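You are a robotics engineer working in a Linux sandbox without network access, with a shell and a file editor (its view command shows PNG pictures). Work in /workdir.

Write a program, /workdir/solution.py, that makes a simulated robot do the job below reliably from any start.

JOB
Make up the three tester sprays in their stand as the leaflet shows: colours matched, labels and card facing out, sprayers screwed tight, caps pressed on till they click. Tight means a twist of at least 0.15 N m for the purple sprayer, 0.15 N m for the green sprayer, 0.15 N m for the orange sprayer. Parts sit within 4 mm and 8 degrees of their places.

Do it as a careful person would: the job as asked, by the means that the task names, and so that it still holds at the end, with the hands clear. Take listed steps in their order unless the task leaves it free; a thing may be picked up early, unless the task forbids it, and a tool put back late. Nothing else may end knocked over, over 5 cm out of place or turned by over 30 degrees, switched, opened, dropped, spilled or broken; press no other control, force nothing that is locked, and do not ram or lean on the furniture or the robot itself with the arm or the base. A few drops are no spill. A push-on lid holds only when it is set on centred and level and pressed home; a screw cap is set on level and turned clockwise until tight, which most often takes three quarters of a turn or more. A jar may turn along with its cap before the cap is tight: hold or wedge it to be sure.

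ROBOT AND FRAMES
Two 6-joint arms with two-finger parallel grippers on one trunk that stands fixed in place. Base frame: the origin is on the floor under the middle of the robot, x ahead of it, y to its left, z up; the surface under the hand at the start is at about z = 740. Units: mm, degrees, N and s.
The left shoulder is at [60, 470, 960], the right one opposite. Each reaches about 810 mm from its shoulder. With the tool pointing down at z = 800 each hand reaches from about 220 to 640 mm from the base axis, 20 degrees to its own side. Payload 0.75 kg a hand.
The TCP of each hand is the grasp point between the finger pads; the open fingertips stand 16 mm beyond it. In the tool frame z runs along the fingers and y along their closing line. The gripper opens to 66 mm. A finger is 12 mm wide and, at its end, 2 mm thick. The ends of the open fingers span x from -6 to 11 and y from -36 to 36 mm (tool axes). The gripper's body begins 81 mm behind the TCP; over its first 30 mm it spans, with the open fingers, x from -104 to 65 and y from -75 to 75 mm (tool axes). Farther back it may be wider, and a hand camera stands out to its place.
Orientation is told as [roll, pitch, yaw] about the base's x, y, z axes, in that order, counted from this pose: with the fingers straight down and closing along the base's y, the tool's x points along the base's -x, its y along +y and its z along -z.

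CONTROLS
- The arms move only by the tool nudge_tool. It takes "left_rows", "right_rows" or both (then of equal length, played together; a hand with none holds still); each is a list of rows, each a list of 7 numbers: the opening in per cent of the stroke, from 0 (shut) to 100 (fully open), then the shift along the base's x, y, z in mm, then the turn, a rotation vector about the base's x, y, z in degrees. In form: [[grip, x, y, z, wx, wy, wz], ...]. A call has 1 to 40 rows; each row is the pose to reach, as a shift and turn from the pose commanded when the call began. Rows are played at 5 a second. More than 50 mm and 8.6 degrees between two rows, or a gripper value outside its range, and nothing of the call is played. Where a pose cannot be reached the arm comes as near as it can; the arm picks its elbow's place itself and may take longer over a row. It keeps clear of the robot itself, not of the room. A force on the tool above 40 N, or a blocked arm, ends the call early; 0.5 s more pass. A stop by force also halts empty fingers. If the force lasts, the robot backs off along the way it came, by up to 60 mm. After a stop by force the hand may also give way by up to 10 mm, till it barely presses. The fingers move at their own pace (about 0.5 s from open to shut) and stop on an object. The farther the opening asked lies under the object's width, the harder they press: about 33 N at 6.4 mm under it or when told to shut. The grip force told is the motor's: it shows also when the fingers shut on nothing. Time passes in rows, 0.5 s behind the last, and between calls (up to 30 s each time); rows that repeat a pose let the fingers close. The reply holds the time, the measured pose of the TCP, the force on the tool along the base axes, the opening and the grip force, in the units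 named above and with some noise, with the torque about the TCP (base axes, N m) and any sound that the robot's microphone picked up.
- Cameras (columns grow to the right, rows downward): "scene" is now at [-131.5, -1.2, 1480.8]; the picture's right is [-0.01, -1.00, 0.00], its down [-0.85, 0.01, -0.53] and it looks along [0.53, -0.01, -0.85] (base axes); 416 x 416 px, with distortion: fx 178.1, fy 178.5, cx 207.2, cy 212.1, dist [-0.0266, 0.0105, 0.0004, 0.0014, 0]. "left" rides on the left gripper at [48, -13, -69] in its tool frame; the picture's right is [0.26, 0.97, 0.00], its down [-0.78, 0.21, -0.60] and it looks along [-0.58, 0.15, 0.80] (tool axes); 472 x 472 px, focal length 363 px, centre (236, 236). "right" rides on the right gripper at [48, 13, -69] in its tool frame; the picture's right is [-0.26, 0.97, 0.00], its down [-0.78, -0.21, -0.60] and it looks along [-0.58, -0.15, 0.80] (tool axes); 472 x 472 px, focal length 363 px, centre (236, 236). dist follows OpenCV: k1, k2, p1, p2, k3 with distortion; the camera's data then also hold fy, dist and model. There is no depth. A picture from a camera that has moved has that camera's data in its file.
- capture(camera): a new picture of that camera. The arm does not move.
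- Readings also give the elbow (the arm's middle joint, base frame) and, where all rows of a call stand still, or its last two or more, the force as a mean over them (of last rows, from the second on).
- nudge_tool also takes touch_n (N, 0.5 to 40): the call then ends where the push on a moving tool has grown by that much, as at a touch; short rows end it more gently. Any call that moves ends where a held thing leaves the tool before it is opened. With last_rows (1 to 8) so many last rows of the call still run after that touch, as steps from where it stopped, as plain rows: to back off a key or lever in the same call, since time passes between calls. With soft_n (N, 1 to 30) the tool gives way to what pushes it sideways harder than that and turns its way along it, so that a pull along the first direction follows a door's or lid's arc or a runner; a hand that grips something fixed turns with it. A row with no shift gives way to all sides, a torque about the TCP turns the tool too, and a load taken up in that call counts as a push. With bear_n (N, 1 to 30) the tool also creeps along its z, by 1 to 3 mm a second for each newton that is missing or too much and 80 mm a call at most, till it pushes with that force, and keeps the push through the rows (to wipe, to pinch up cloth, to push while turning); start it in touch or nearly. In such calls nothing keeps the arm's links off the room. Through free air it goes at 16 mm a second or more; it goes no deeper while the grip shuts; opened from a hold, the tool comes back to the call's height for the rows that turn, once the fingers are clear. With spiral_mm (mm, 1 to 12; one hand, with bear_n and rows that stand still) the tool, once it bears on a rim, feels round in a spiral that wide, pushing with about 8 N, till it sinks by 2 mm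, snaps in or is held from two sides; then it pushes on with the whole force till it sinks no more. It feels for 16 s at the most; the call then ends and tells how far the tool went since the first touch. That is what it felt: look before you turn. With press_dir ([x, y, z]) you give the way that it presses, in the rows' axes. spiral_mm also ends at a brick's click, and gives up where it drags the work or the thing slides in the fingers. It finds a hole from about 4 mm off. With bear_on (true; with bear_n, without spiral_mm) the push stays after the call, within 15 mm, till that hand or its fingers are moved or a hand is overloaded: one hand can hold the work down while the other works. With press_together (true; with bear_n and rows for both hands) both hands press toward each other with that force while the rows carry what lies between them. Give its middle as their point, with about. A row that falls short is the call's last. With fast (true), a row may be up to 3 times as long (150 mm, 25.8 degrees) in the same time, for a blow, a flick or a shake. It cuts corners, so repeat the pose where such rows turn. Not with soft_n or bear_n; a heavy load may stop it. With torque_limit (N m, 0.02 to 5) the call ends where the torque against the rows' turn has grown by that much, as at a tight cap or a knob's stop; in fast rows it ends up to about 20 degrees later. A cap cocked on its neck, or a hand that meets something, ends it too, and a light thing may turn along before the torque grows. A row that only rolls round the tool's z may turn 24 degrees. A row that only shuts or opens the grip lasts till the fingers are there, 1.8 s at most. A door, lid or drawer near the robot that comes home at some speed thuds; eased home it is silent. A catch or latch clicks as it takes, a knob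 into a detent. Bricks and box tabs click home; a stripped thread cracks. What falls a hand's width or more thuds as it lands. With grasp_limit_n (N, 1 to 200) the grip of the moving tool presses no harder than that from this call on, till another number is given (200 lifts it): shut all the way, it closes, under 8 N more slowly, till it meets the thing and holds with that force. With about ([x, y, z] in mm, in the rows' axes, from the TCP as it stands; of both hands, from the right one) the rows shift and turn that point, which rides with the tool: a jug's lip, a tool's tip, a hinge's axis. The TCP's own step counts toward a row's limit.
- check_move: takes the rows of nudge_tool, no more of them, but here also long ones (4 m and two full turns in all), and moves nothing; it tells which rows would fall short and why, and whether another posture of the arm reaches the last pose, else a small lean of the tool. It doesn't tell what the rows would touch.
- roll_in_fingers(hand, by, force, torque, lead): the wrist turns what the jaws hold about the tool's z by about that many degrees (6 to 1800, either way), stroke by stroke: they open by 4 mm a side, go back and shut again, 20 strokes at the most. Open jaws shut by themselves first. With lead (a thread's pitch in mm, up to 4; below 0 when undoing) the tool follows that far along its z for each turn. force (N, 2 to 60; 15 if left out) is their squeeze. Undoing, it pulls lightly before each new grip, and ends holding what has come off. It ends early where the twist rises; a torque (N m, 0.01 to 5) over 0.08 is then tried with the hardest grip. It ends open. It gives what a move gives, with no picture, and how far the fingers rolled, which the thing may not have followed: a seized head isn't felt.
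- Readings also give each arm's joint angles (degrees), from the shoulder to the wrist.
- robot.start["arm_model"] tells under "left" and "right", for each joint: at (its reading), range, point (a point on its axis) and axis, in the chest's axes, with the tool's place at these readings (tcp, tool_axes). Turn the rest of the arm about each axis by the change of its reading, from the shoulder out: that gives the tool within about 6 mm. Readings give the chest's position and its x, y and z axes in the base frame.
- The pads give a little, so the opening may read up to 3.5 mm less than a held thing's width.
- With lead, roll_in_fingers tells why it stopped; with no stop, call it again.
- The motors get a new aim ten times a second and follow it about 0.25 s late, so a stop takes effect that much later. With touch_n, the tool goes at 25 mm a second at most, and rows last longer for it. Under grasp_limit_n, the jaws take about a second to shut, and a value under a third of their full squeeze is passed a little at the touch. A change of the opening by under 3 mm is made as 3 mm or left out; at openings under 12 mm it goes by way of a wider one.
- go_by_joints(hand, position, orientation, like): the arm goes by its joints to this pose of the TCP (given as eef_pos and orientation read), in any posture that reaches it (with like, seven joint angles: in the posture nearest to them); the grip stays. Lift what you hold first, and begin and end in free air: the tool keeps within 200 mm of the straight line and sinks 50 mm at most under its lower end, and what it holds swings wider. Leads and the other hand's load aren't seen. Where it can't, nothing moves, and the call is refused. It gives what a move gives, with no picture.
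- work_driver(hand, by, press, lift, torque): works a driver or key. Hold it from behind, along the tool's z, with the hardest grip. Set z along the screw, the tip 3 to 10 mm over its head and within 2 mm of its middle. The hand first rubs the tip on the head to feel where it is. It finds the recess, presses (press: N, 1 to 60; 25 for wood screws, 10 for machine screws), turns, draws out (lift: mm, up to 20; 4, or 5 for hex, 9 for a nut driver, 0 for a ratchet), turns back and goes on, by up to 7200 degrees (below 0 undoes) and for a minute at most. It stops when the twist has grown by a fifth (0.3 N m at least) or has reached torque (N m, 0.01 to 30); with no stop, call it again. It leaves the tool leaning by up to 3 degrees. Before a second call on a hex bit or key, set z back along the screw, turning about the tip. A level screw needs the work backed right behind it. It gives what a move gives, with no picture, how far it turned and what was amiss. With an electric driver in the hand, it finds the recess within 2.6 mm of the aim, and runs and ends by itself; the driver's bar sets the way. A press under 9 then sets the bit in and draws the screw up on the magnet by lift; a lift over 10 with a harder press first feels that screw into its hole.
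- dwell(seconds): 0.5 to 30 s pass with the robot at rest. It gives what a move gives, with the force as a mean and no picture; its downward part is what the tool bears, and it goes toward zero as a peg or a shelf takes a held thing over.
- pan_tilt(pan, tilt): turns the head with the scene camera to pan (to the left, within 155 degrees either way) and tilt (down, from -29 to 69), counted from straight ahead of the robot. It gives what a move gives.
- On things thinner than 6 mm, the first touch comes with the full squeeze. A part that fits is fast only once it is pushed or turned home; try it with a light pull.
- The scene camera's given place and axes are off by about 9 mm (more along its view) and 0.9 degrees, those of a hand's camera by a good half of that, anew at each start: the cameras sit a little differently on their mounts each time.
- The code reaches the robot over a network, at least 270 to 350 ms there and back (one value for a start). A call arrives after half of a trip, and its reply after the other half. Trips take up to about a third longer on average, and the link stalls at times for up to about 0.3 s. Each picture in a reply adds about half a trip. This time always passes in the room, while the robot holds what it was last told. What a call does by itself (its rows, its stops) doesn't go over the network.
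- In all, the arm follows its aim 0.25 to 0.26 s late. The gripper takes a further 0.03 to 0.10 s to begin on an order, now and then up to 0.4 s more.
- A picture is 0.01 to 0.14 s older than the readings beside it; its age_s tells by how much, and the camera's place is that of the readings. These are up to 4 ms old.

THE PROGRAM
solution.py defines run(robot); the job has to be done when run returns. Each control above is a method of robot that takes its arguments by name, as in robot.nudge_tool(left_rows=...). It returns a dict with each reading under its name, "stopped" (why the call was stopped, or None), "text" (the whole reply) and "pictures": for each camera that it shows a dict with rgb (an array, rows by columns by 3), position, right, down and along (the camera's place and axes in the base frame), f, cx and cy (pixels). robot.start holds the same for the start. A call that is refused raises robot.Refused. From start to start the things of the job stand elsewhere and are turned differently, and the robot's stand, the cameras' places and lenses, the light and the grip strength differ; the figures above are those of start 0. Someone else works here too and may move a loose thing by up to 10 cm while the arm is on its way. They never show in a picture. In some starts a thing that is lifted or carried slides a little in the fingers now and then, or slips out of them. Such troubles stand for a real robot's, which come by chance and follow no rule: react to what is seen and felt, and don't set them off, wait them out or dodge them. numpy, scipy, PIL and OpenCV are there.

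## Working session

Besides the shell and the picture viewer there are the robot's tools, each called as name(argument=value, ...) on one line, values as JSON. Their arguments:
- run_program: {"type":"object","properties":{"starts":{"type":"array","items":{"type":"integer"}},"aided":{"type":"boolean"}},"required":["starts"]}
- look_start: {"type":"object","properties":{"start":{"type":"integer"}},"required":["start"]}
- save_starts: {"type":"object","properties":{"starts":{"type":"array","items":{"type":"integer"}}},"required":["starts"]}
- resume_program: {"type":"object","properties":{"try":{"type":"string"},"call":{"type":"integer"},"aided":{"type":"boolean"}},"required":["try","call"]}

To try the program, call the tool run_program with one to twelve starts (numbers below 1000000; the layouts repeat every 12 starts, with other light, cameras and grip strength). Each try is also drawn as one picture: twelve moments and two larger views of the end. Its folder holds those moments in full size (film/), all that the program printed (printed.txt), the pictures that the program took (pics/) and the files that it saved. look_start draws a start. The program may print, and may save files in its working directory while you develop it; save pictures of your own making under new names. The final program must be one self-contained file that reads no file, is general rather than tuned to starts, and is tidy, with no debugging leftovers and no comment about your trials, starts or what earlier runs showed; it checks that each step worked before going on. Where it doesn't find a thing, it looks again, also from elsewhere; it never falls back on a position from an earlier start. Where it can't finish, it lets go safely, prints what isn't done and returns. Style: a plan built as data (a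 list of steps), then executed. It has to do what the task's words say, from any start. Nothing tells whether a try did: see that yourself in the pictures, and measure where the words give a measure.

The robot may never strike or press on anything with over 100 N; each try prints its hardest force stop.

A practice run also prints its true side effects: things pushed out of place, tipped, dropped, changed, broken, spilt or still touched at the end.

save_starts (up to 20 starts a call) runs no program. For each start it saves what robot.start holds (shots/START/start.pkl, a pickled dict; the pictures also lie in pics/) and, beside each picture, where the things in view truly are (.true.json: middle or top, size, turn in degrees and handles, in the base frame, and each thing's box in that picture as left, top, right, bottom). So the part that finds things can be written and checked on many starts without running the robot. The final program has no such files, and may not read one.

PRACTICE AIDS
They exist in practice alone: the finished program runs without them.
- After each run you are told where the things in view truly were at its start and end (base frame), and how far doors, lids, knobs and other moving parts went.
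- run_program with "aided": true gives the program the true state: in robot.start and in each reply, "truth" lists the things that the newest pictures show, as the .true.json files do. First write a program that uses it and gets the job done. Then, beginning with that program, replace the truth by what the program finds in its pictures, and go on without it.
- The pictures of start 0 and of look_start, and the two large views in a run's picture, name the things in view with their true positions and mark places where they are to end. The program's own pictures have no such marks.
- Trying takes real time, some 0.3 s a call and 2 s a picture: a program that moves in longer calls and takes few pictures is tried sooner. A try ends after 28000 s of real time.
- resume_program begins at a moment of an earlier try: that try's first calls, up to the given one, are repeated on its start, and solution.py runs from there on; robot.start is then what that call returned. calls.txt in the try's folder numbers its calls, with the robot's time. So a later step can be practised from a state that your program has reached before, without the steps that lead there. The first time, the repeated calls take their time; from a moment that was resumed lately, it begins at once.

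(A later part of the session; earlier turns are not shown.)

```bash
cd /workdir; cat src/a_kin.py src/b1_shape.py src/b2_models.py
```

```text
"""Makes up the three tester sprays in their stand.

Units are mm and degrees, in the base frame. Poses are 4 x 4 matrices.
"""
import collections
import contextlib
import functools
import itertools

import cv2
import numpy as np
from scipy import ndimage
from scipy.linalg import block_diag
from scipy.spatial import ConvexHull
from scipy.spatial.transform import Rotation

TABLE = 740.0
HANDS = ("left", "right")
COLOURS = ("purple", "green", "orange")
UP = np.array([0.0, 0.0, 1.0])


class Trouble(Exception):
    """A step did not work out."""


# ---------------------------------------------------------------- geometry

def turn_about(axis, angle):
    """Rotation matrices about base axis 0, 1 or 2, one for each angle."""
    angle = np.radians(angle)
    i, j = (axis + 1) % 3, (axis + 2) % 3
    R = np.zeros(np.shape(angle) + (3, 3))
    R[..., axis, axis] = 1
    R[..., i, i] = R[..., j, j] = np.cos(angle)
    R[..., j, i] = np.sin(angle)
    R[..., i, j] = -R[..., j, i]
    return R


def rx(angle):
    return turn_about(0, angle)


def ry(angle):
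    return turn_about(1, angle)


def rz(angle):
    return turn_about(2, angle)


def rot(vector):
    return Rotation.from_rotvec(vector, degrees=True).as_matrix()


def rotvec(R):
    return Rotation.from_matrix(R).as_rotvec(degrees=True)


def pose(p=(0, 0, 0), R=np.eye(3)):
    T = np.zeros(np.broadcast_shapes(np.shape(p)[:-1], np.shape(R)[:-2]) + (4, 4))
    T[..., :3, :3], T[..., :3, 3], T[..., 3, 3] = R, p, 1
    return T


def inv(T):
    return np.linalg.inv(T)


def carry(T, points):
    return np.asarray(points, float) @ np.swapaxes(T[..., :3, :3], -1, -2) + (
        T[..., None, :3, 3] if T.ndim > 2 else T[:3, 3])


def shifted(T, by):
    return pose(by) @ T


def nudged(T, twist):
    """T shifted, and turned about its own origin, along the outer axes."""
    return pose(T[:3, 3] + twist[:3], rot(twist[3:]) @ T[:3, :3])


def offset(T, origin):
    """The twist that nudges origin into T."""
    turn = T[..., :3, :3] @ np.swapaxes(origin[..., :3, :3], -1, -2)
    return np.concatenate([T[..., :3, 3] - origin[..., :3, 3], rotvec(turn)], -1)


def norm(v):
    return np.linalg.norm(v, axis=-1)


def unit(v):
    return np.asarray(v, float) / np.maximum(norm(v), 1e-9)[..., None]


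def angle(a, b):
    return np.degrees(np.arccos(np.clip(np.sum(unit(a) * unit(b), -1), -1, 1)))


def heading(v):
    return np.degrees(np.arctan2(v[..., 1], v[..., 0]))


def wrap(a):
    return (a + 180) % 360 - 180


def along(axis):
    """The least rotation that takes z to this axis."""
    return rz(heading(axis)) @ ry(angle(axis, UP)) @ rz(-heading(axis))


# -------------------------------------------------------------- kinematics

SHOULDER = {"left": np.array([60.0, 470, 960]), "right": np.array([60.0, -470, 960])}
SIDE = {"left": -1, "right": 1}
UPPER_ARM, CRANK, FOREARM, HAND = 305.85, 11.23, 300.0, 199.75
JOINT_LOW = np.array([-150.0, -90, 21, -165, 10, -170])
JOINT_HIGH = np.array([150.0, 67, 165, 165, 121, 170])
MOUNT = {h: pose([47.82, 12.75 * s, -69.65], rz(14.83 * s) @ ry(-36.62) @ rz(90)) for h, s in SIDE.items()}


def links(hand, q):
    """Elbow, wrist and tool pose at the joint angles q."""
    waist, shoulder, elbow, roll, pitch, spin = np.moveaxis(np.asarray(q, float), -1, 0)
    e = SHOULDER[hand] + (rz(waist) @ ry(shoulder + CRANK))[..., 2] * UPPER_ARM
    forearm = rz(waist) @ ry(shoulder + elbow)
    w = e + forearm[..., 2] * FOREARM
    R = forearm @ rz(roll) @ ry(pitch) @ rz(spin)
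    return e, w, pose(w + R[..., 2] * HAND, R)


def forward(hand, q):
    return links(hand, q)[2]


def inverse(hand, T):
    """Joint angles for tool poses; out of reach, the elbow comes out straight."""
    w = T[..., :3, 3] - T[..., :3, 2] * HAND - SHOULDER[hand]
    d = norm(w)
    u, v = (np.degrees(np.arccos(np.clip((a * a + d * d - b * b) / (2 * a * d), -1, 1)))
            for a, b in ((UPPER_ARM, FOREARM), (FOREARM, UPPER_ARM)))
    waist, shoulder, elbow = heading(w), angle(w, UP) - u - CRANK, u + v + CRANK
    M = np.swapaxes(rz(waist) @ ry(shoulder + elbow), -1, -2) @ T[..., :3, :3]
    spin = np.degrees(np.arctan2(M[..., 2, 1], -M[..., 2, 0]))
    return np.stack([waist, shoulder, elbow, heading(M[..., 2]), angle(M[..., 2], UP), spin], -1)


def leeway(q):
    """Degrees left to the nearest joint limit."""
    return np.minimum(q - JOINT_LOW, JOINT_HIGH - q).min(-1)


def jacobian(hand, q, rider=np.eye(4)):
    """The twist of a frame that rides on the tool, for one degree of each joint."""
    return offset(forward(hand, q + 0.01 * np.eye(6)) @ rider, forward(hand, q) @ rider).T / 0.01


def aim_camera(hand, eye, target, spin):
    """The tool pose whose camera looks from eye at target."""
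    ahead = unit(np.subtract(target, eye))
    out = rz(heading(np.subtract(eye, SHOULDER[hand])) + spin)[:, 0]
    down = unit(out - ahead * (out @ ahead))
    return pose(eye, np.transpose([np.cross(down, ahead), down, ahead])) @ inv(MOUNT[hand])


# ------------------------------------------------------------------ shapes

GREY, RED = 3, 4    # picture channels after those of the three colours


class Shape:
    """Convex solids, and the edges that a picture shows of them."""
    FACES = 20

    def __init__(self):
        self.planes = np.zeros((0, self.FACES, 4))
        self.blocks = np.zeros((0, 7))    # middle, half sizes, radius of the upright corners
        self.edges = np.zeros((0, 7))     # point, direction, channel
        self.limbs = []                   # x, y, radius, lower z, upper z, channel

    def solid(self, corners, radius=0.0):
        planes = np.unique(ConvexHull(corners).equations.round(4), axis=0)
        self.planes = np.r_[self.planes, [np.resize(planes, (self.FACES, 4))]]
        low, high = np.min(corners, 0), np.max(corners, 0)
        self.blocks = np.r_[self.blocks, [[*(high + low) / 2, *(high - low) / 2, radius]]]

    def line(self, a, b, channel=GREY, pitch=5):
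        a, b = np.array(a, float), np.array(b, float)
        n = max(2, round(norm(b - a) / pitch))
        points = a + (b - a) * np.linspace(0.5 / n, 1 - 0.5 / n, n)[:, None]
        self.edges = np.r_[self.edges, np.c_[points, np.tile([*unit(b - a), channel], (n, 1))]]

    def loop(self, corners, channel=GREY):
        for a, b in zip(corners, np.roll(corners, 1, axis=0)):
            self.line(a, b, channel)

    def frame(self, xs, ys, z):
        self.loop([(xs[0], ys[0], z), (xs[1], ys[0], z), (xs[1], ys[1], z), (xs[0], ys[1], z)])

    def patch(self, x, ys, zs, channel):
        self.loop([(x, ys[0], zs[0]), (x, ys[1], zs[0]), (x, ys[1], zs[1]), (x, ys[0], zs[1])], channel)

    def ring(self, radius, z, channel=GREY, at=(0, 0), n=28):
        R = rz(np.arange(n) * 360 / n)
        self.edges = np.r_[self.edges, np.c_[R[..., 0] * radius + [*at, z], R[..., 1], np.full(n, channel)]]

    def box(self, xs, ys, zs, top=True, sides=True):
        self.solid(list(itertools.product(xs, ys, zs)))
        if top:
            self.frame(xs, ys, zs[1])
        for corner in itertools.product(xs, ys) if sides else ():
            self.line((*corner, zs[0]), (*corner, zs[1]))

    def cylinder(self, radius, zs, channel=GREY, rims=(0, 1)):
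        around = rz(np.arange(16) * 22.5)[..., 0] * radius
        self.solid(np.concatenate([around + z * UP for z in zs]), radius)
        self.limbs.append((0, 0, radius, *zs, channel))
        for k in rims:
            self.ring(radius, zs[k], channel)

    def outline(self, eye):
        """The edges with the limbs of the round sides, as seen from eye."""
        edges = [self.edges]
        for x, y, radius, low, high, channel in self.limbs:
            to_eye = eye - [x, y, 0]
            swing = np.degrees(np.arccos(min(1, radius / max(norm(to_eye[:2]), 1e-6))))
            n = max(3, round((high - low) / 3))
            for side in (-swing, swing):
                edge = np.tile([*(rz(heading(to_eye) + side)[:, 0] * radius + [x, y, 0]), 0, 0, 1, channel], (n, 1))
                edge[:, 2] = np.linspace(low, high, n + 2)[1:-1]
                edges.append(edge)
        return np.concatenate(edges)

    def hides(self, points, eye, grow=-0.25):
        """Which of the points the solids hide from eye."""
        ray, middles = eye - points, self.blocks[:, :3]
        share = np.clip(np.einsum("nsi,ni->ns", middles - points[:, None], ray) / norm(ray)[:, None] ** 2, 0, 1)
        passing = norm(points[:, None] + share[..., None] * ray[:, None] - middles)
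        n, s = np.nonzero(passing < norm(self.blocks[:, 3:6]) + max(grow, 0))
        planes = self.planes[s]
        start = np.einsum("kfi,ki->kf", planes[..., :3], points[n]) + planes[..., 3] - grow
        slope = np.einsum("kfi,ki->kf", planes[..., :3], ray[n]) + 1e-9
        enter = np.where(slope < 0, -start / slope, 0).max(1, initial=0)
        leave = np.where(slope > 0, -start / slope, 1).min(1, initial=1)
        hidden = np.zeros(len(points), bool)
        hidden[n[enter < leave]] = True
        return hidden

    def distance(self, points):
        """How far the points are from the solids; below zero inside."""
        nearest = np.full(len(points), np.inf)
        for block in self.blocks:
            x, y, z = (abs(points - block[:3]) - block[3:6] + [block[6], block[6], 0]).T
            flat = np.hypot(np.maximum(x, 0), np.maximum(y, 0)) + np.minimum(np.maximum(x, y), 0) - block[6]
            apart = np.hypot(np.maximum(flat, 0), np.maximum(z, 0)) + np.minimum(np.maximum(flat, z), 0)
            nearest = np.minimum(nearest, apart)
        return nearest

    def bounds(self):
        return (self.blocks[:, :3] - self.blocks[:, 3:6]).min(0), (self.blocks[:, :3] + self.blocks[:, 3:6]).max(0)

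    def waist(self):
        """The middle height of a round shape's coloured part."""
        painted = [limb[3:5] for limb in self.limbs if limb[5] != GREY]
        return (np.min(painted) + np.max(painted)) / 2


def finger_shape(side):
    """A finger in the tool frame, with its inner tip at y = 0."""
    shape, mirror = Shape(), np.array([1, side, 1])
    shape.solid(mirror * [(-1.2, 0, 15.4), (8.6, 0, 15.4), (-1.2, 2, 15.4), (8.6, 2, 15.4), (-24.6, 6.5, -50),
                          (21.8, 6.5, -50), (-24.6, 30.6, -50), (21.8, 30.6, -50)])
    shape.solid(mirror * np.array(list(itertools.product((-30, 28), (6, 31), (-75, -41)))))
    for a, b in (((0, 0, 15.4), (7.4, 0, 15.4)), ((-1.2, 0, 15.4), (-13.86, 3.5, -20)),
                 ((8.56, 2, 15.4), (15.72, 17.47, -20))):
        shape.line(mirror * a, mirror * b, pitch=2)
    return shape


def palm_shape():
    shape = Shape()
    for extent in (((-26, 19), (-80, 80), (-105, -77)), ((-115, -20), (-25, 25), (-134, -80)),
                   ((28, 70), (-29, 29), (-100, -65)), ((-42, 42), (-55, 55), (-240, -100))):
        shape.box(*extent, False, False)
    return shape


def limb_shape():
    shape = Shape()
    shape.cylinder(42, (-30, 330), rims=())
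    return shape


FINGER, PALM, LIMB = {side: finger_shape(side) for side in (-1, 1)}, palm_shape(), limb_shape()
POCKET_YS, POCKET_FLOOR, POCKET_TOP = (75.0, 0.0, -75.0), 6.0, 30.0
SLOT_X, SLOT_FLOOR, SLOT_TOP = 51.2, 83.0, 102.0
FOOT_FLOOR = 5.0
NECK_TOP, FLANGE, COLLAR_TOP = 92.0, 36.0, 23.8


def stand_shape(colours):
    """Its origin is on the table under the middle pocket, and it faces -x."""
    shape = Shape()
    shape.box((-36.2, 61.8), (-115.1, 115.1), (0, 3.6), sides=False)
    for side in (-1, 1):
        shape.box((0, 24), (side * 115, side * 137.1), (0, 3), False, False)
        shape.ring(4.8, 5.4, at=(11.9, side * 127.1), n=12)
    for y, colour in zip(POCKET_YS, colours):
        for wall in ((23.5, 27), (-27, -23.5)):
            shape.box(wall, (y - 27, y + 27), (0, POCKET_TOP), False, False)
            shape.box((-27, 27), np.add(wall, y), (0, POCKET_TOP), False, False)
        for half in (23.5, 27):
            shape.frame((-half, half), (y - half, y + half), POCKET_TOP)
        shape.patch(-27.3, (y - 23.4, y + 23.4), (8.4, 25.8), colour)
    shape.box((45, 57.2), (-59.7, 59.7), (0, 83))
    shape.box((46.3, 56), (-55.5, 55.5), (83, SLOT_TOP))
    shape.frame((48.8, 53.5), (-53, 53), SLOT_TOP)
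    return shape


def foot_shape():
    shape = Shape()
    shape.box((-14.4, 14.4), (-58.4, 58.4), (0, 2.8), sides=False)
    shape.box((-4.8, 4.8), (-55.6, 55.6), (2.8, 24))
    return shape


def rack_shape(half_width, height, bore):
    shape = Shape()
    shape.box((-84.8, 84.8), (-half_width, half_width), (0, height))
    for x in (-60, 0, 60):
        shape.ring(bore, height, at=(x, 0), n=16)
    return shape


def card_shape():
    shape = Shape()
    shape.box((-0.5, 0.5), (-50, 50), (0, 55), False, False)
    shape.patch(-0.6, (-49.9, 49.9), (27.8, 54), RED)
    shape.patch(0.6, (-50, 50), (0, 55), GREY)
    for a, b in itertools.pairwise([(-50, 27), (-50, 0), (50, 0), (50, 27)]):
        shape.line((-0.6, *a), (-0.6, *b))
    return shape


def bottle_shape(colour):
    """Its label faces -x and follows the round corners."""
    shape, flat, corner = Shape(), 12.3, 8.7
    middles = [rz(a) @ [flat, flat, 0] for a in (0, 90, 180, 270)]
    shape.solid([m + rz(90 * k + a)[:, 0] * corner + z * UP
                 for k, m in enumerate(middles) for a in (0, 30, 60, 90) for z in (0, 70)], corner)
    shape.limbs += [(*m[:2], corner, 6, 64, GREY) for m in middles]
    shape.cylinder(11.3, (76, NECK_TOP), rims=(1,))
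    shape.ring(8.5, NECK_TOP)
    if colour is not None:
        bend = [(-19.9, 17.1), (-21.3, 13), (-21.3, -13), (-19.9, -17.1)]
        shape.loop([(*xy, 26.3) for xy in bend] + [(*xy, 63.6) for xy in bend[::-1]], colour)
    return shape


def cartridge_shape(colour):
    shape = Shape()
    shape.cylinder(7.6, (3, FLANGE), colour, rims=(0,))
    shape.cylinder(10.55, (FLANGE, 44), colour)
    shape.cylinder(5.7, (0, 3), colour, rims=(0,))
    return shape


def sprayer_shape(colour):
    """Its origin is in the collar's open end."""
    shape = Shape()
    shape.cylinder(15.4, (0, COLLAR_TOP), colour)
    shape.cylinder(9.65, (COLLAR_TOP, 30), rims=(1,))
    shape.cylinder(7, (30, 43.4), rims=(1,))
    shape.cylinder(1.8, (-57, 0), rims=())
    return shape


def cap_shape(colour):
    """Its origin is in the open end."""
    shape = Shape()
    shape.cylinder(12.75, (0, 25), colour)
    return shape


SHAPES = {("foot", None): foot_shape(), ("low rack", None): rack_shape(18, 22, 8.3), ("card", None): card_shape(),
          ("high rack", None): rack_shape(22, 60, 4), ("stand", None): stand_shape((0, 1, 2)),
          ("bottle", None): bottle_shape(None)}
SHAPES.update({(kind, colour): make(colour) for colour in range(3) for kind, make in (
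    ("bottle", bottle_shape), ("cartridge", cartridge_shape), ("sprayer", sprayer_shape), ("cap", cap_shape))})
```

```bash
cd /workdir; cat src/b3_view.py src/c_calib.py
```

```text
# ---------------------------------------------------------------- pictures

class View:
    """A picture of a hand camera, with the pose that the arm read for it."""

    def __init__(self, hand, picture, gap):
        self.hand, self.gap, self.rgb = hand, gap, picture["rgb"]
        self.f, self.centre = picture["f"], np.array([picture["cx"], picture["cy"]]) - 0.5
        axes = np.transpose([picture["right"], picture["down"], picture["along"]])
        self.T = pose(picture["position"], Rotation.from_matrix(axes).as_matrix())
        self.tool = self.T @ inv(MOUNT[hand])
        self.q = inverse(hand, self.tool)
        self.channels, self.hues, self.tints, self.bold = split_colours(self.rgb)
        self.other_arm = []

    @property
    def eye(self):
        return self.T[:3, 3]

    def project(self, points):
        c = (points - self.eye) @ self.T[:3, :3]
        return c[..., :2] / np.maximum(c[..., 2:], 1e-3) * self.f + self.centre

    def rays(self, pixels):
        flat = (np.asarray(pixels, float) - self.centre) / self.f
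        return unit(np.concatenate([flat, np.ones_like(flat[..., :1])], -1) @ self.T[:3, :3].T)

    def frames(self, pixels, margin=4):
        return ((pixels > margin) & (pixels < np.array(self.rgb.shape[1::-1]) - 1 - margin)).all(-1)

    def fingers(self):
        return finger_bodies(self.tool, self.gap)

    def shows(self, points, bodies, own=None):
        """Which points are in the picture, and hidden neither by the bodies nor by the robot."""
        shown = self.frames(self.project(points))
        for body in self.fingers() + self.other_arm + bodies:
            if shown.any() and body.may_hide(points[shown], self.eye):
                back, grow = inv(body.T), -0.25 if body.shape is own else 0.8
                shown[shown] = ~body.shape.hides(carry(back, points[shown]), carry(back, self.eye), grow)
        return shown

    def clear(self):
        """A map that is 1 where the fingers leave the view free."""
        size = self.rgb.shape[1::-1]
        coarse = np.stack(np.meshgrid(*(np.arange(3.5, n, 8) for n in size)), -1)
        free = np.ones(coarse.shape[:2], bool)
        for finger in self.fingers():
            back = inv(finger.T)
            far = carry(back, self.eye + 300 * self.rays(coarse).reshape(-1, 3))
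            free &= ~finger.shape.hides(far, carry(back, self.eye), 1.5).reshape(free.shape)
        return cv2.resize(free.astype(np.uint8), size, interpolation=cv2.INTER_NEAREST)

    def bare(self, bodies, margin):
        """A map that is 1 where neither the fingers nor the bodies, grown by the margin, cover the picture."""
        bare = self.clear.copy()
        for body, block in ((body, block) for body in bodies for block in body.shape.blocks):
            corners = carry(body.T, block[:3] + (block[3:6] + margin) * list(itertools.product((-1, 1), repeat=3)))
            if ((corners - self.eye) @ self.T[:3, 2]).min() > 10:
                cv2.fillConvexPoly(bare, cv2.convexHull(self.project(corners).astype(np.int32)), 0)
        return bare

    def pick(self, image, pixels):
        """The image's values at the pixels, and 0 outside it."""
        inside = self.frames(pixels, 0)
        column, row = np.moveaxis(np.where(inside[..., None], pixels, 0).round().astype(int), -1, 0)
        return image[row, column] * inside

    def sample(self, pixels, channel):
        return ndimage.map_coordinates(self.channels[channel], [pixels[..., 1], pixels[..., 0]], float, 1, "nearest") / 1000


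def split_colours(rgb):
    """Channels purple, green, orange, grey, red in thousandths of the table's brightness; maps of strong and of pale hues."""
    smooth = cv2.GaussianBlur(rgb.astype(np.float32), (0, 0), 0.7)
    light = smooth.mean(2)
    pale = smooth[(light > np.percentile(light, 60)) & (np.ptp(smooth, axis=2) < 0.45 * light)]
    white = np.median(pale, axis=0) if len(pale) else np.full(3, light.max())
    r, g, b = np.moveaxis(smooth / white, 2, 0)
    grey = np.sqrt((r + g + b) / 3 + 0.02) * 1.6
    channels = (1000 * np.array([1.6 * (b - g), 1.6 * (g - b), r - b, grey, 1.2 * (r - g)])).astype(np.int16)
    hue, purity, value = np.moveaxis(cv2.cvtColor(np.dstack([r, g, b]).astype(np.float32), cv2.COLOR_RGB2HSV), 2, 0)
    hues, tints = np.full((2,) + light.shape, GREY, np.uint8)
    for channel, middle, spread, least in ((0, 266, 24, 0.27), (1, 102, 25, 0.33), (2, 26, 12, 0.48), (RED, 358, 12, 0.5)):
        alike = (abs(wrap(hue - middle)) < spread) & (purity * value > 0.1)
        hues[alike & (purity > least)] = tints[alike & (purity > least * 0.45)] = channel
    return channels, hues, tints, cv2.dilate(((purity > 0.3) | (value < 0.45)).astype(np.uint8), np.ones((7, 7)))


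class Body:
    """A thing with a shape and a pose."""

    def __init__(self, kind, colour, T, shape=None):
        self.kind, self.colour, self.T = kind, colour, T
        self.shape = shape or SHAPES[kind, colour]

    def __str__(self):
        return self.kind if self.colour is None else f"{COLOURS[self.colour]} {self.kind}"

    @property
    def p(self):
        return self.T[:3, 3]

    @property
    def axis(self):
        return self.T[:3, 2]

    @property
    def middle(self):
        return carry(self.T, np.mean(self.shape.bounds, 0))

    @property
    def core(self):
        """The middle of its first solid."""
        return carry(self.T, self.shape.blocks[0, :3])

    @property
    def radius(self):
        return norm(np.subtract(*self.shape.bounds)) / 2

    def may_hide(self, points, eye):
        rays, to_middle = unit(points - eye), self.middle - eye
        return bool((norm(np.cross(rays, to_middle)) < self.radius + 1).any())

    def at(self, T):
        return Body(self.kind, self.colour, T, self.shape)


def finger_bodies(tool, gap):
    return [Body("finger", None, tool @ pose([0, side * gap / 2, 0]), FINGER[side]) for side in (-1, 1)]


class Edges:
    """A body's edges in one view, matched with the steps that the picture has near them."""

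    def __init__(self, body, view, others):
        self.body, self.view = body, view
        edges = body.shape.outline(carry(inv(body.T), view.eye))
        others = [b for b in others if b is not body]
        self.shown = view.shows(carry(body.T, edges[:, :3]), [body] + others, body.shape)
        self.local = edges[self.shown]

    def locate(self):
        """Places the edges in the picture."""
        view, T = self.view, self.body.T
        self.local = self.body.shape.outline(carry(inv(T), view.eye))[self.shown]
        self.points = carry(T, self.local[:, :3])
        self.pixels = view.project(self.points)
        self.tangent = unit(view.project(self.points + 0.1 * self.local[:, 3:6] @ T[:3, :3].T) - self.pixels)
        self.normal = self.tangent[:, ::-1] * [1, -1]

    def steps(self, reach):
        """How steep the picture is across each edge, within reach pixels to either side."""
        self.locate()
        self.across = np.arange(-reach - 1, reach + 1.01, 0.5)
        grid = (self.pixels[:, None, None] + self.across[:, None, None] * self.normal[:, None, None]
                + np.array([-1.5, 0, 1.5])[:, None] * self.tangent[:, None, None])
        profile = np.zeros(grid.shape[:2])
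        for channel in np.unique(self.local[:, 6]):
            rows = self.local[:, 6] == channel
            profile[rows] = self.view.sample(grid[rows], int(channel)).mean(2)
        self.across = self.across[2:-2]
        return abs(profile[:, 4:] - profile[:, :-4])

    def match(self, reach):
        steep = self.steps(reach + 1)
        peak = (steep[:, 1:-1] >= steep[:, :-2]) & (steep[:, 1:-1] > steep[:, 2:])
        worth = peak * np.minimum(steep[:, 1:-1], 0.25) * np.exp(-(self.across[1:-1] / (0.8 * reach)) ** 2)
        rows, k = np.arange(len(steep)), worth.argmax(1) + 1
        before, top, after = (steep[rows, k + d] for d in (-1, 0, 1))
        place = self.across[k] + 0.25 * np.clip((after - before) / np.maximum(2 * top - before - after, 1e-6), -1, 1)
        self.found = self.pixels + place[:, None] * self.normal
        self.trust = peak.any(1) * np.clip((top - 0.025) / 0.12, 0, 1)

    def misses(self):
        """Pixels between the edges and their matches, and their change with a twist of the body."""
        self.locate()
        view = self.view
        c = (self.points - view.eye) @ view.T[:3, :3]
        slope = np.c_[self.normal, -np.sum(self.normal * c[:, :2], 1) / c[:, 2]] @ view.T[:3, :3].T * view.f / c[:, 2:]
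        return np.sum((self.pixels - self.found) * self.normal, 1), slope

    def twist_rows(self, slope, origin):
        return np.c_[slope, np.radians(np.cross(self.points - origin, slope))]

    def weights(self, miss, reach):
        """Weak and stray matches count little, and no single view counts without bound."""
        weight = self.trust / (1 + (miss / (0.5 * reach)) ** 2) ** 2
        return 4 * weight / (1 + weight.sum() / 60)

    def agreement(self):
        """For each edge point, how clearly the picture has a step right there (0 to 1)."""
        self.match(3)
        return self.trust * np.exp(-(self.misses()[0] / 1.3) ** 2)


def fit_together(guesses, views, others, reaches, play=0.0):
    """Moves bodies till their edges lie on those in the views, and tells how well each then agrees.

    guesses pairs each body with how far it may be off: six figures, or a 6 x 6 information matrix.
    The views after the first may be off by play.
    """
    bodies, starts = zip(*((body, body.T) for body, _ in guesses))
    eyes, first = [view.T for view in views], 6 * len(bodies)
    info = block_diag(*(np.diag(np.power(s, -2.0)) if np.ndim(s) == 1 else s for _, s in guesses),
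                      np.diag(np.repeat([1e-3] + [play + 1e-3] * (len(views) - 1), 3) ** -2))
    x = np.zeros(len(info))
    for step, reach in enumerate(reaches):
        if step % 2 == 0:
            seen = [(i, k, Edges(body, view, others)) for i, body in enumerate(bodies) for k, view in enumerate(views)]
            seen = [(i, k, edges) for i, k, edges in seen if len(edges.local) >= 8]
        for _, _, edges in seen:
            edges.match(reach)
        for _ in range(2):
            H, g = info.copy(), info @ x
            for i, k, edges in seen:
                miss, slope = edges.misses()
                rows, weight = np.zeros((len(miss), len(x))), edges.weights(miss, reach)
                rows[:, 6 * i:6 * i + 6] = edges.twist_rows(slope, bodies[i].p)
                rows[:, first + 3 * k:first + 3 * k + 3] = -slope
                H += rows.T @ (rows * weight[:, None])
                g += rows.T @ (weight * miss)
            x -= np.linalg.solve(H, g)
            for body, start, twist in zip(bodies, starts, x[:first].reshape(-1, 6)):
                body.T = nudged(start, twist)
            for view, eye, shift in zip(views, eyes, x[first:].reshape(-1, 3)):
                view.T = shifted(eye, shift)
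    agreements = [[edges.agreement() for i, _, edges in seen if bodies[i] is body] for body in bodies]
    for view, eye in zip(views, eyes):
        view.T = eye
    return [np.concatenate(agreement).mean() if agreement else 0.0 for agreement in agreements]


def fit(body, views, others, spread, reaches=(6, 4, 2.5, 2), play=0.0):
    return fit_together([(body, spread)], views, others, reaches, play)[0]

# ------------------------------------------------------------- calibration

class Calibration:
    """What the readings are off by.

    x holds six joint offsets and the twist of the camera on its mount for each arm, then the stand's
    shift and turn, the trunk's height and lean over the table, and the reading error of each of the newest views.
    """
    SPREAD = np.array([1.0, 1, 1, 2.5, 2.5, 2.5, 5, 5, 5, 0.6, 0.6, 0.6] * 2 + [10, 10, 5, 5, 0.5, 0.5])
    DRIFT = np.array([0.01, 0.02, 0.02, 0.03, 0.03, 0.03, 0, 0, 0, 0, 0, 0] * 2 + [0] * 6)
    READING = np.array([0.15, 0.15, 0.15, 0.04, 0.04, 0.04])
    PIVOT = np.array([500, 0, TABLE])
    KEPT = len(SPREAD)

    def __init__(self):
        self.x, self.info = np.zeros(self.KEPT), np.diag(self.SPREAD ** -2)
        self.mean, self.views = self.x.copy(), []

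    def joints(self, hand):
        return self.x[12 * HANDS.index(hand):][:6]

    def mount(self, hand):
        return nudged(MOUNT[hand], self.x[12 * HANDS.index(hand):][6:12])

    def trunk(self):
        return nudged(pose(self.PIVOT), np.r_[0, 0, self.x[27:30], 0]) @ pose(-self.PIVOT)

    def tool(self, hand, q):
        """Where the tool truly is at these joint readings."""
        return self.trunk() @ forward(hand, q + self.joints(hand))

    def angles(self, hand, T):
        """The joint readings at which the tool truly is there."""
        return inverse(hand, inv(self.trunk()) @ T) - self.joints(hand)

    def take_in(self, views):
        doubt = np.linalg.inv(self.info)[:self.KEPT, :self.KEPT] + np.diag(self.DRIFT ** 2)
        self.info = block_diag(np.linalg.inv(doubt), *[np.diag(self.READING ** -2)] * len(views))
        self.x = np.r_[self.x[:self.KEPT], np.zeros(6 * len(views))]
        self.mean, self.views = self.x.copy(), views
        self.place()

    def pose_view(self, view):
        view.tool = self.tool(view.hand, view.q)
        view.T = view.tool @ self.mount(view.hand)

    def place(self):
        """Gives the views their true poses; returns d(camera twist) / dx for each."""
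        J = np.zeros((len(self.views), 6, len(self.x)))
        for k, view in enumerate(self.views):
            arm, own = 12 * HANDS.index(view.hand), self.KEPT + 6 * k
            mount = self.mount(view.hand)
            view.T = nudged(self.tool(view.hand, view.q) @ mount, self.x[own:own + 6])
            view.tool = view.T @ inv(mount)
            J[k, :, arm:arm + 6] = jacobian(view.hand, view.q + self.joints(view.hand), mount)
            J[k, :3, arm + 6:arm + 9] = J[k, 3:, arm + 9:arm + 12] = view.tool[:3, :3]
            J[k, :3, 27:30] = np.transpose([UP, *np.radians(np.cross(np.eye(3)[:2], view.eye - self.PIVOT))])
            J[k, 3:5, 28:30] = np.eye(2)
            J[k, :, own:own + 6] = np.eye(6)
        return J

    def step(self, H, g):
        change = -np.linalg.solve(H + self.info, g + self.info @ (self.x - self.mean))
        self.x += change
        return change

    def settle(self, H):
        self.mean, self.info = self.x.copy(), self.info + H
        self.place()

    def from_edges(self, stand, others, reaches):
        """Refines all by the edges of the fingers and of the stand."""
        index = np.arange(len(self.x))
        of_mount, free = (index < 24) & (index % 12 >= 6), [0, 1, 5]
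        for reach in reaches:
            H, g = np.zeros_like(self.info), np.zeros_like(self.x)
            for view, J in zip(self.views, self.place()):
                for body in view.fingers() + [stand]:
                    edges = Edges(body, view, others if body is stand else [])
                    if len(edges.local) < 12:
                        continue
                    edges.match(reach)
                    miss, slope = edges.misses()
                    rows = -edges.twist_rows(slope, view.eye) @ (J if body is stand else J * of_mount)
                    if body is stand:
                        rows[:, 24:27] = edges.twist_rows(slope, stand.p)[:, free]
                    weight = edges.weights(miss, reach) * (1 if body is stand else 0.1)
                    H += rows.T @ (rows * weight[:, None])
                    g += rows.T @ (weight * miss)
            stand.T = nudged(stand.T, self.step(H, g)[24:27] @ np.eye(6)[free])
        self.settle(H)

    def from_features(self):
        """Bundle adjustment over the image features that several views share; returns their places."""
        found = [features(v) for v in self.views]
        for gate, ratio, scale in ((0.25, 0.75, 30.0), (0.008, 0.85, 2.0)):
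            self.place()
            tracks = link_features(self.views, found, gate, ratio)
            if len(tracks) < 30:
                raise Trouble("the pictures have too few features to calibrate the cameras")
            H, cloud = self.adjust(found, tracks, scale)
        self.settle(H)
        return cloud

    def adjust(self, found, tracks, scale):
        which = np.array([i for t in tracks for i, _ in t])
        track = np.array([n for n, t in enumerate(tracks) for _ in t])
        seen = np.array([found[i][0][k] for t in tracks for i, k in t])
        firsts, focal = np.flatnonzero(np.diff(track, prepend=-1)), self.views[0].f

        def by_track(values):
            return np.add.reduceat(values, firsts)

        T = np.array([v.T for v in self.views])[which]
        rays = unit(np.einsum("nij,nj->ni", T[:, :3, :3], np.c_[seen, np.ones(len(seen))]))
        across = np.eye(3) - rays[:, :, None] * rays[:, None, :]
        X = np.linalg.solve(by_track(across) + 1e-6 * np.eye(3), by_track(across @ T[:, :3, 3:]))[..., 0]
        for k in range(8 + int(scale / 2)):
            J_views = self.place()
            T = np.array([v.T for v in self.views])[which]
            arm = X[track] - T[:, :3, 3]
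            c = np.einsum("nji,nj->ni", T[:, :3, :3], arm)
            depth = np.maximum(c[:, 2:], 50)
            miss = (c[:, :2] / depth - seen) * focal
            root = np.sqrt(2 * (c[:, 2] > 50) / (1 + (norm(miss) / max(0.5, scale * 0.7 ** k)) ** 2))[:, None, None]
            J_point = np.concatenate([np.tile(np.eye(2), (len(c), 1, 1)), -(c[:, :2] / depth)[..., None]], 2)
            J_point = root * J_point @ T[:, :3, :3].transpose(0, 2, 1) * focal / depth[..., None]
            J_camera = np.concatenate([-J_point, np.radians(np.cross(J_point, arm[:, None]))], 2)
            to_point = J_point.transpose(0, 2, 1)
            J, coupling = np.zeros((len(c), 2, len(self.x))), np.zeros((len(X), 3, len(self.x)))
            for i, J_view in enumerate(J_views):
                rows = which == i
                J[rows] = J_camera[rows] @ J_view
                coupling[track[rows]] += to_point[rows] @ J[rows]
            own = np.linalg.inv(by_track(to_point @ J_point) + 1e-4 * np.eye(3))
            follows, pull = own @ coupling, own @ by_track(to_point @ (root * miss[..., None]))
            J, follows, coupling = J.reshape(-1, len(self.x)), follows.reshape(-1, len(self.x)), coupling.reshape(-1, len(self.x))
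            H = J.T @ J - coupling.T @ follows
            change = self.step(H, J.T @ (root[..., 0] * miss).ravel() - coupling.T @ pull.ravel())
            X -= pull[..., 0] + (follows @ change).reshape(-1, 3)
        return H, X[by_track((norm(miss) < 1.0).astype(int)) >= 3]


def features(view):
    """Feature places on the plane at unit depth, with their descriptors."""
    grey = cv2.cvtColor(view.rgb, cv2.COLOR_RGB2GRAY)
    grey = np.clip(grey * (210 / np.percentile(grey, 92)), 0, 255).astype(np.uint8)
    mask = (ndimage.maximum_filter(grey, 11) > 70).astype(np.uint8)
    sift = cv2.SIFT_create(nfeatures=900, contrastThreshold=0.02, enable_precise_upscale=True)
    keys, words = sift.detectAndCompute(grey, mask)
    if words is None:
        return np.zeros((0, 2)), np.zeros((0, 128))
    return (np.array([k.pt for k in keys]) - view.centre) / view.f, np.sqrt(words / words.sum(1, keepdims=True))


def link_features(views, found, gate, ratio):
    """Tracks of matching features whose rays pass within gate (radians) of each other."""
    rays = [unit(np.c_[p, np.ones(len(p))] @ v.T[:3, :3].T) for v, (p, _) in zip(views, found)]
    parent = {}

    def root(a):
        while parent.setdefault(a, a) != a:
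            a = parent[a]
        return a

    for i, j in itertools.combinations(range(len(views)), 2):
        if min(len(rays[i]), len(rays[j])) < 10:
            continue
        base = unit(views[j].T[:3, 3] - views[i].T[:3, 3])
        apart = np.sqrt(np.maximum(2 - 2 * found[i][1] @ found[j][1].T, 0))
        best = apart.argmin(1)
        first, second = np.partition(apart, 1, axis=1)[:, :2].T
        a, b = rays[i], rays[j][best]
        good = (first < ratio * second) & (apart.argmin(0)[best] == np.arange(len(best)))
        good &= (abs(np.sum(unit(np.cross(base, a)) * b, 1)) < gate) & ((a - b) @ base > 0.03)
        good &= norm(found[i][0] - found[j][0][best]) > 0.01
        k = np.flatnonzero(good)
        if gate > 0.05:
            if len(k) < 10:
                continue
            agree = cv2.findEssentialMat(found[i][0][k], found[j][0][best[k]], np.eye(3), cv2.RANSAC, 0.999, 0.003)[1]
            if agree is None or agree.sum() < max(9, 0.5 * len(k)):
                continue
            k = k[agree.ravel() > 0]
        for m in k:
            parent[root((i, m))] = root((j, best[m]))
    tracks = {}
    for a in list(parent):
        tracks.setdefault(root(a), []).append(a)
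    return [t for t in tracks.values() if len({i for i, _ in t}) == len(t)]
```

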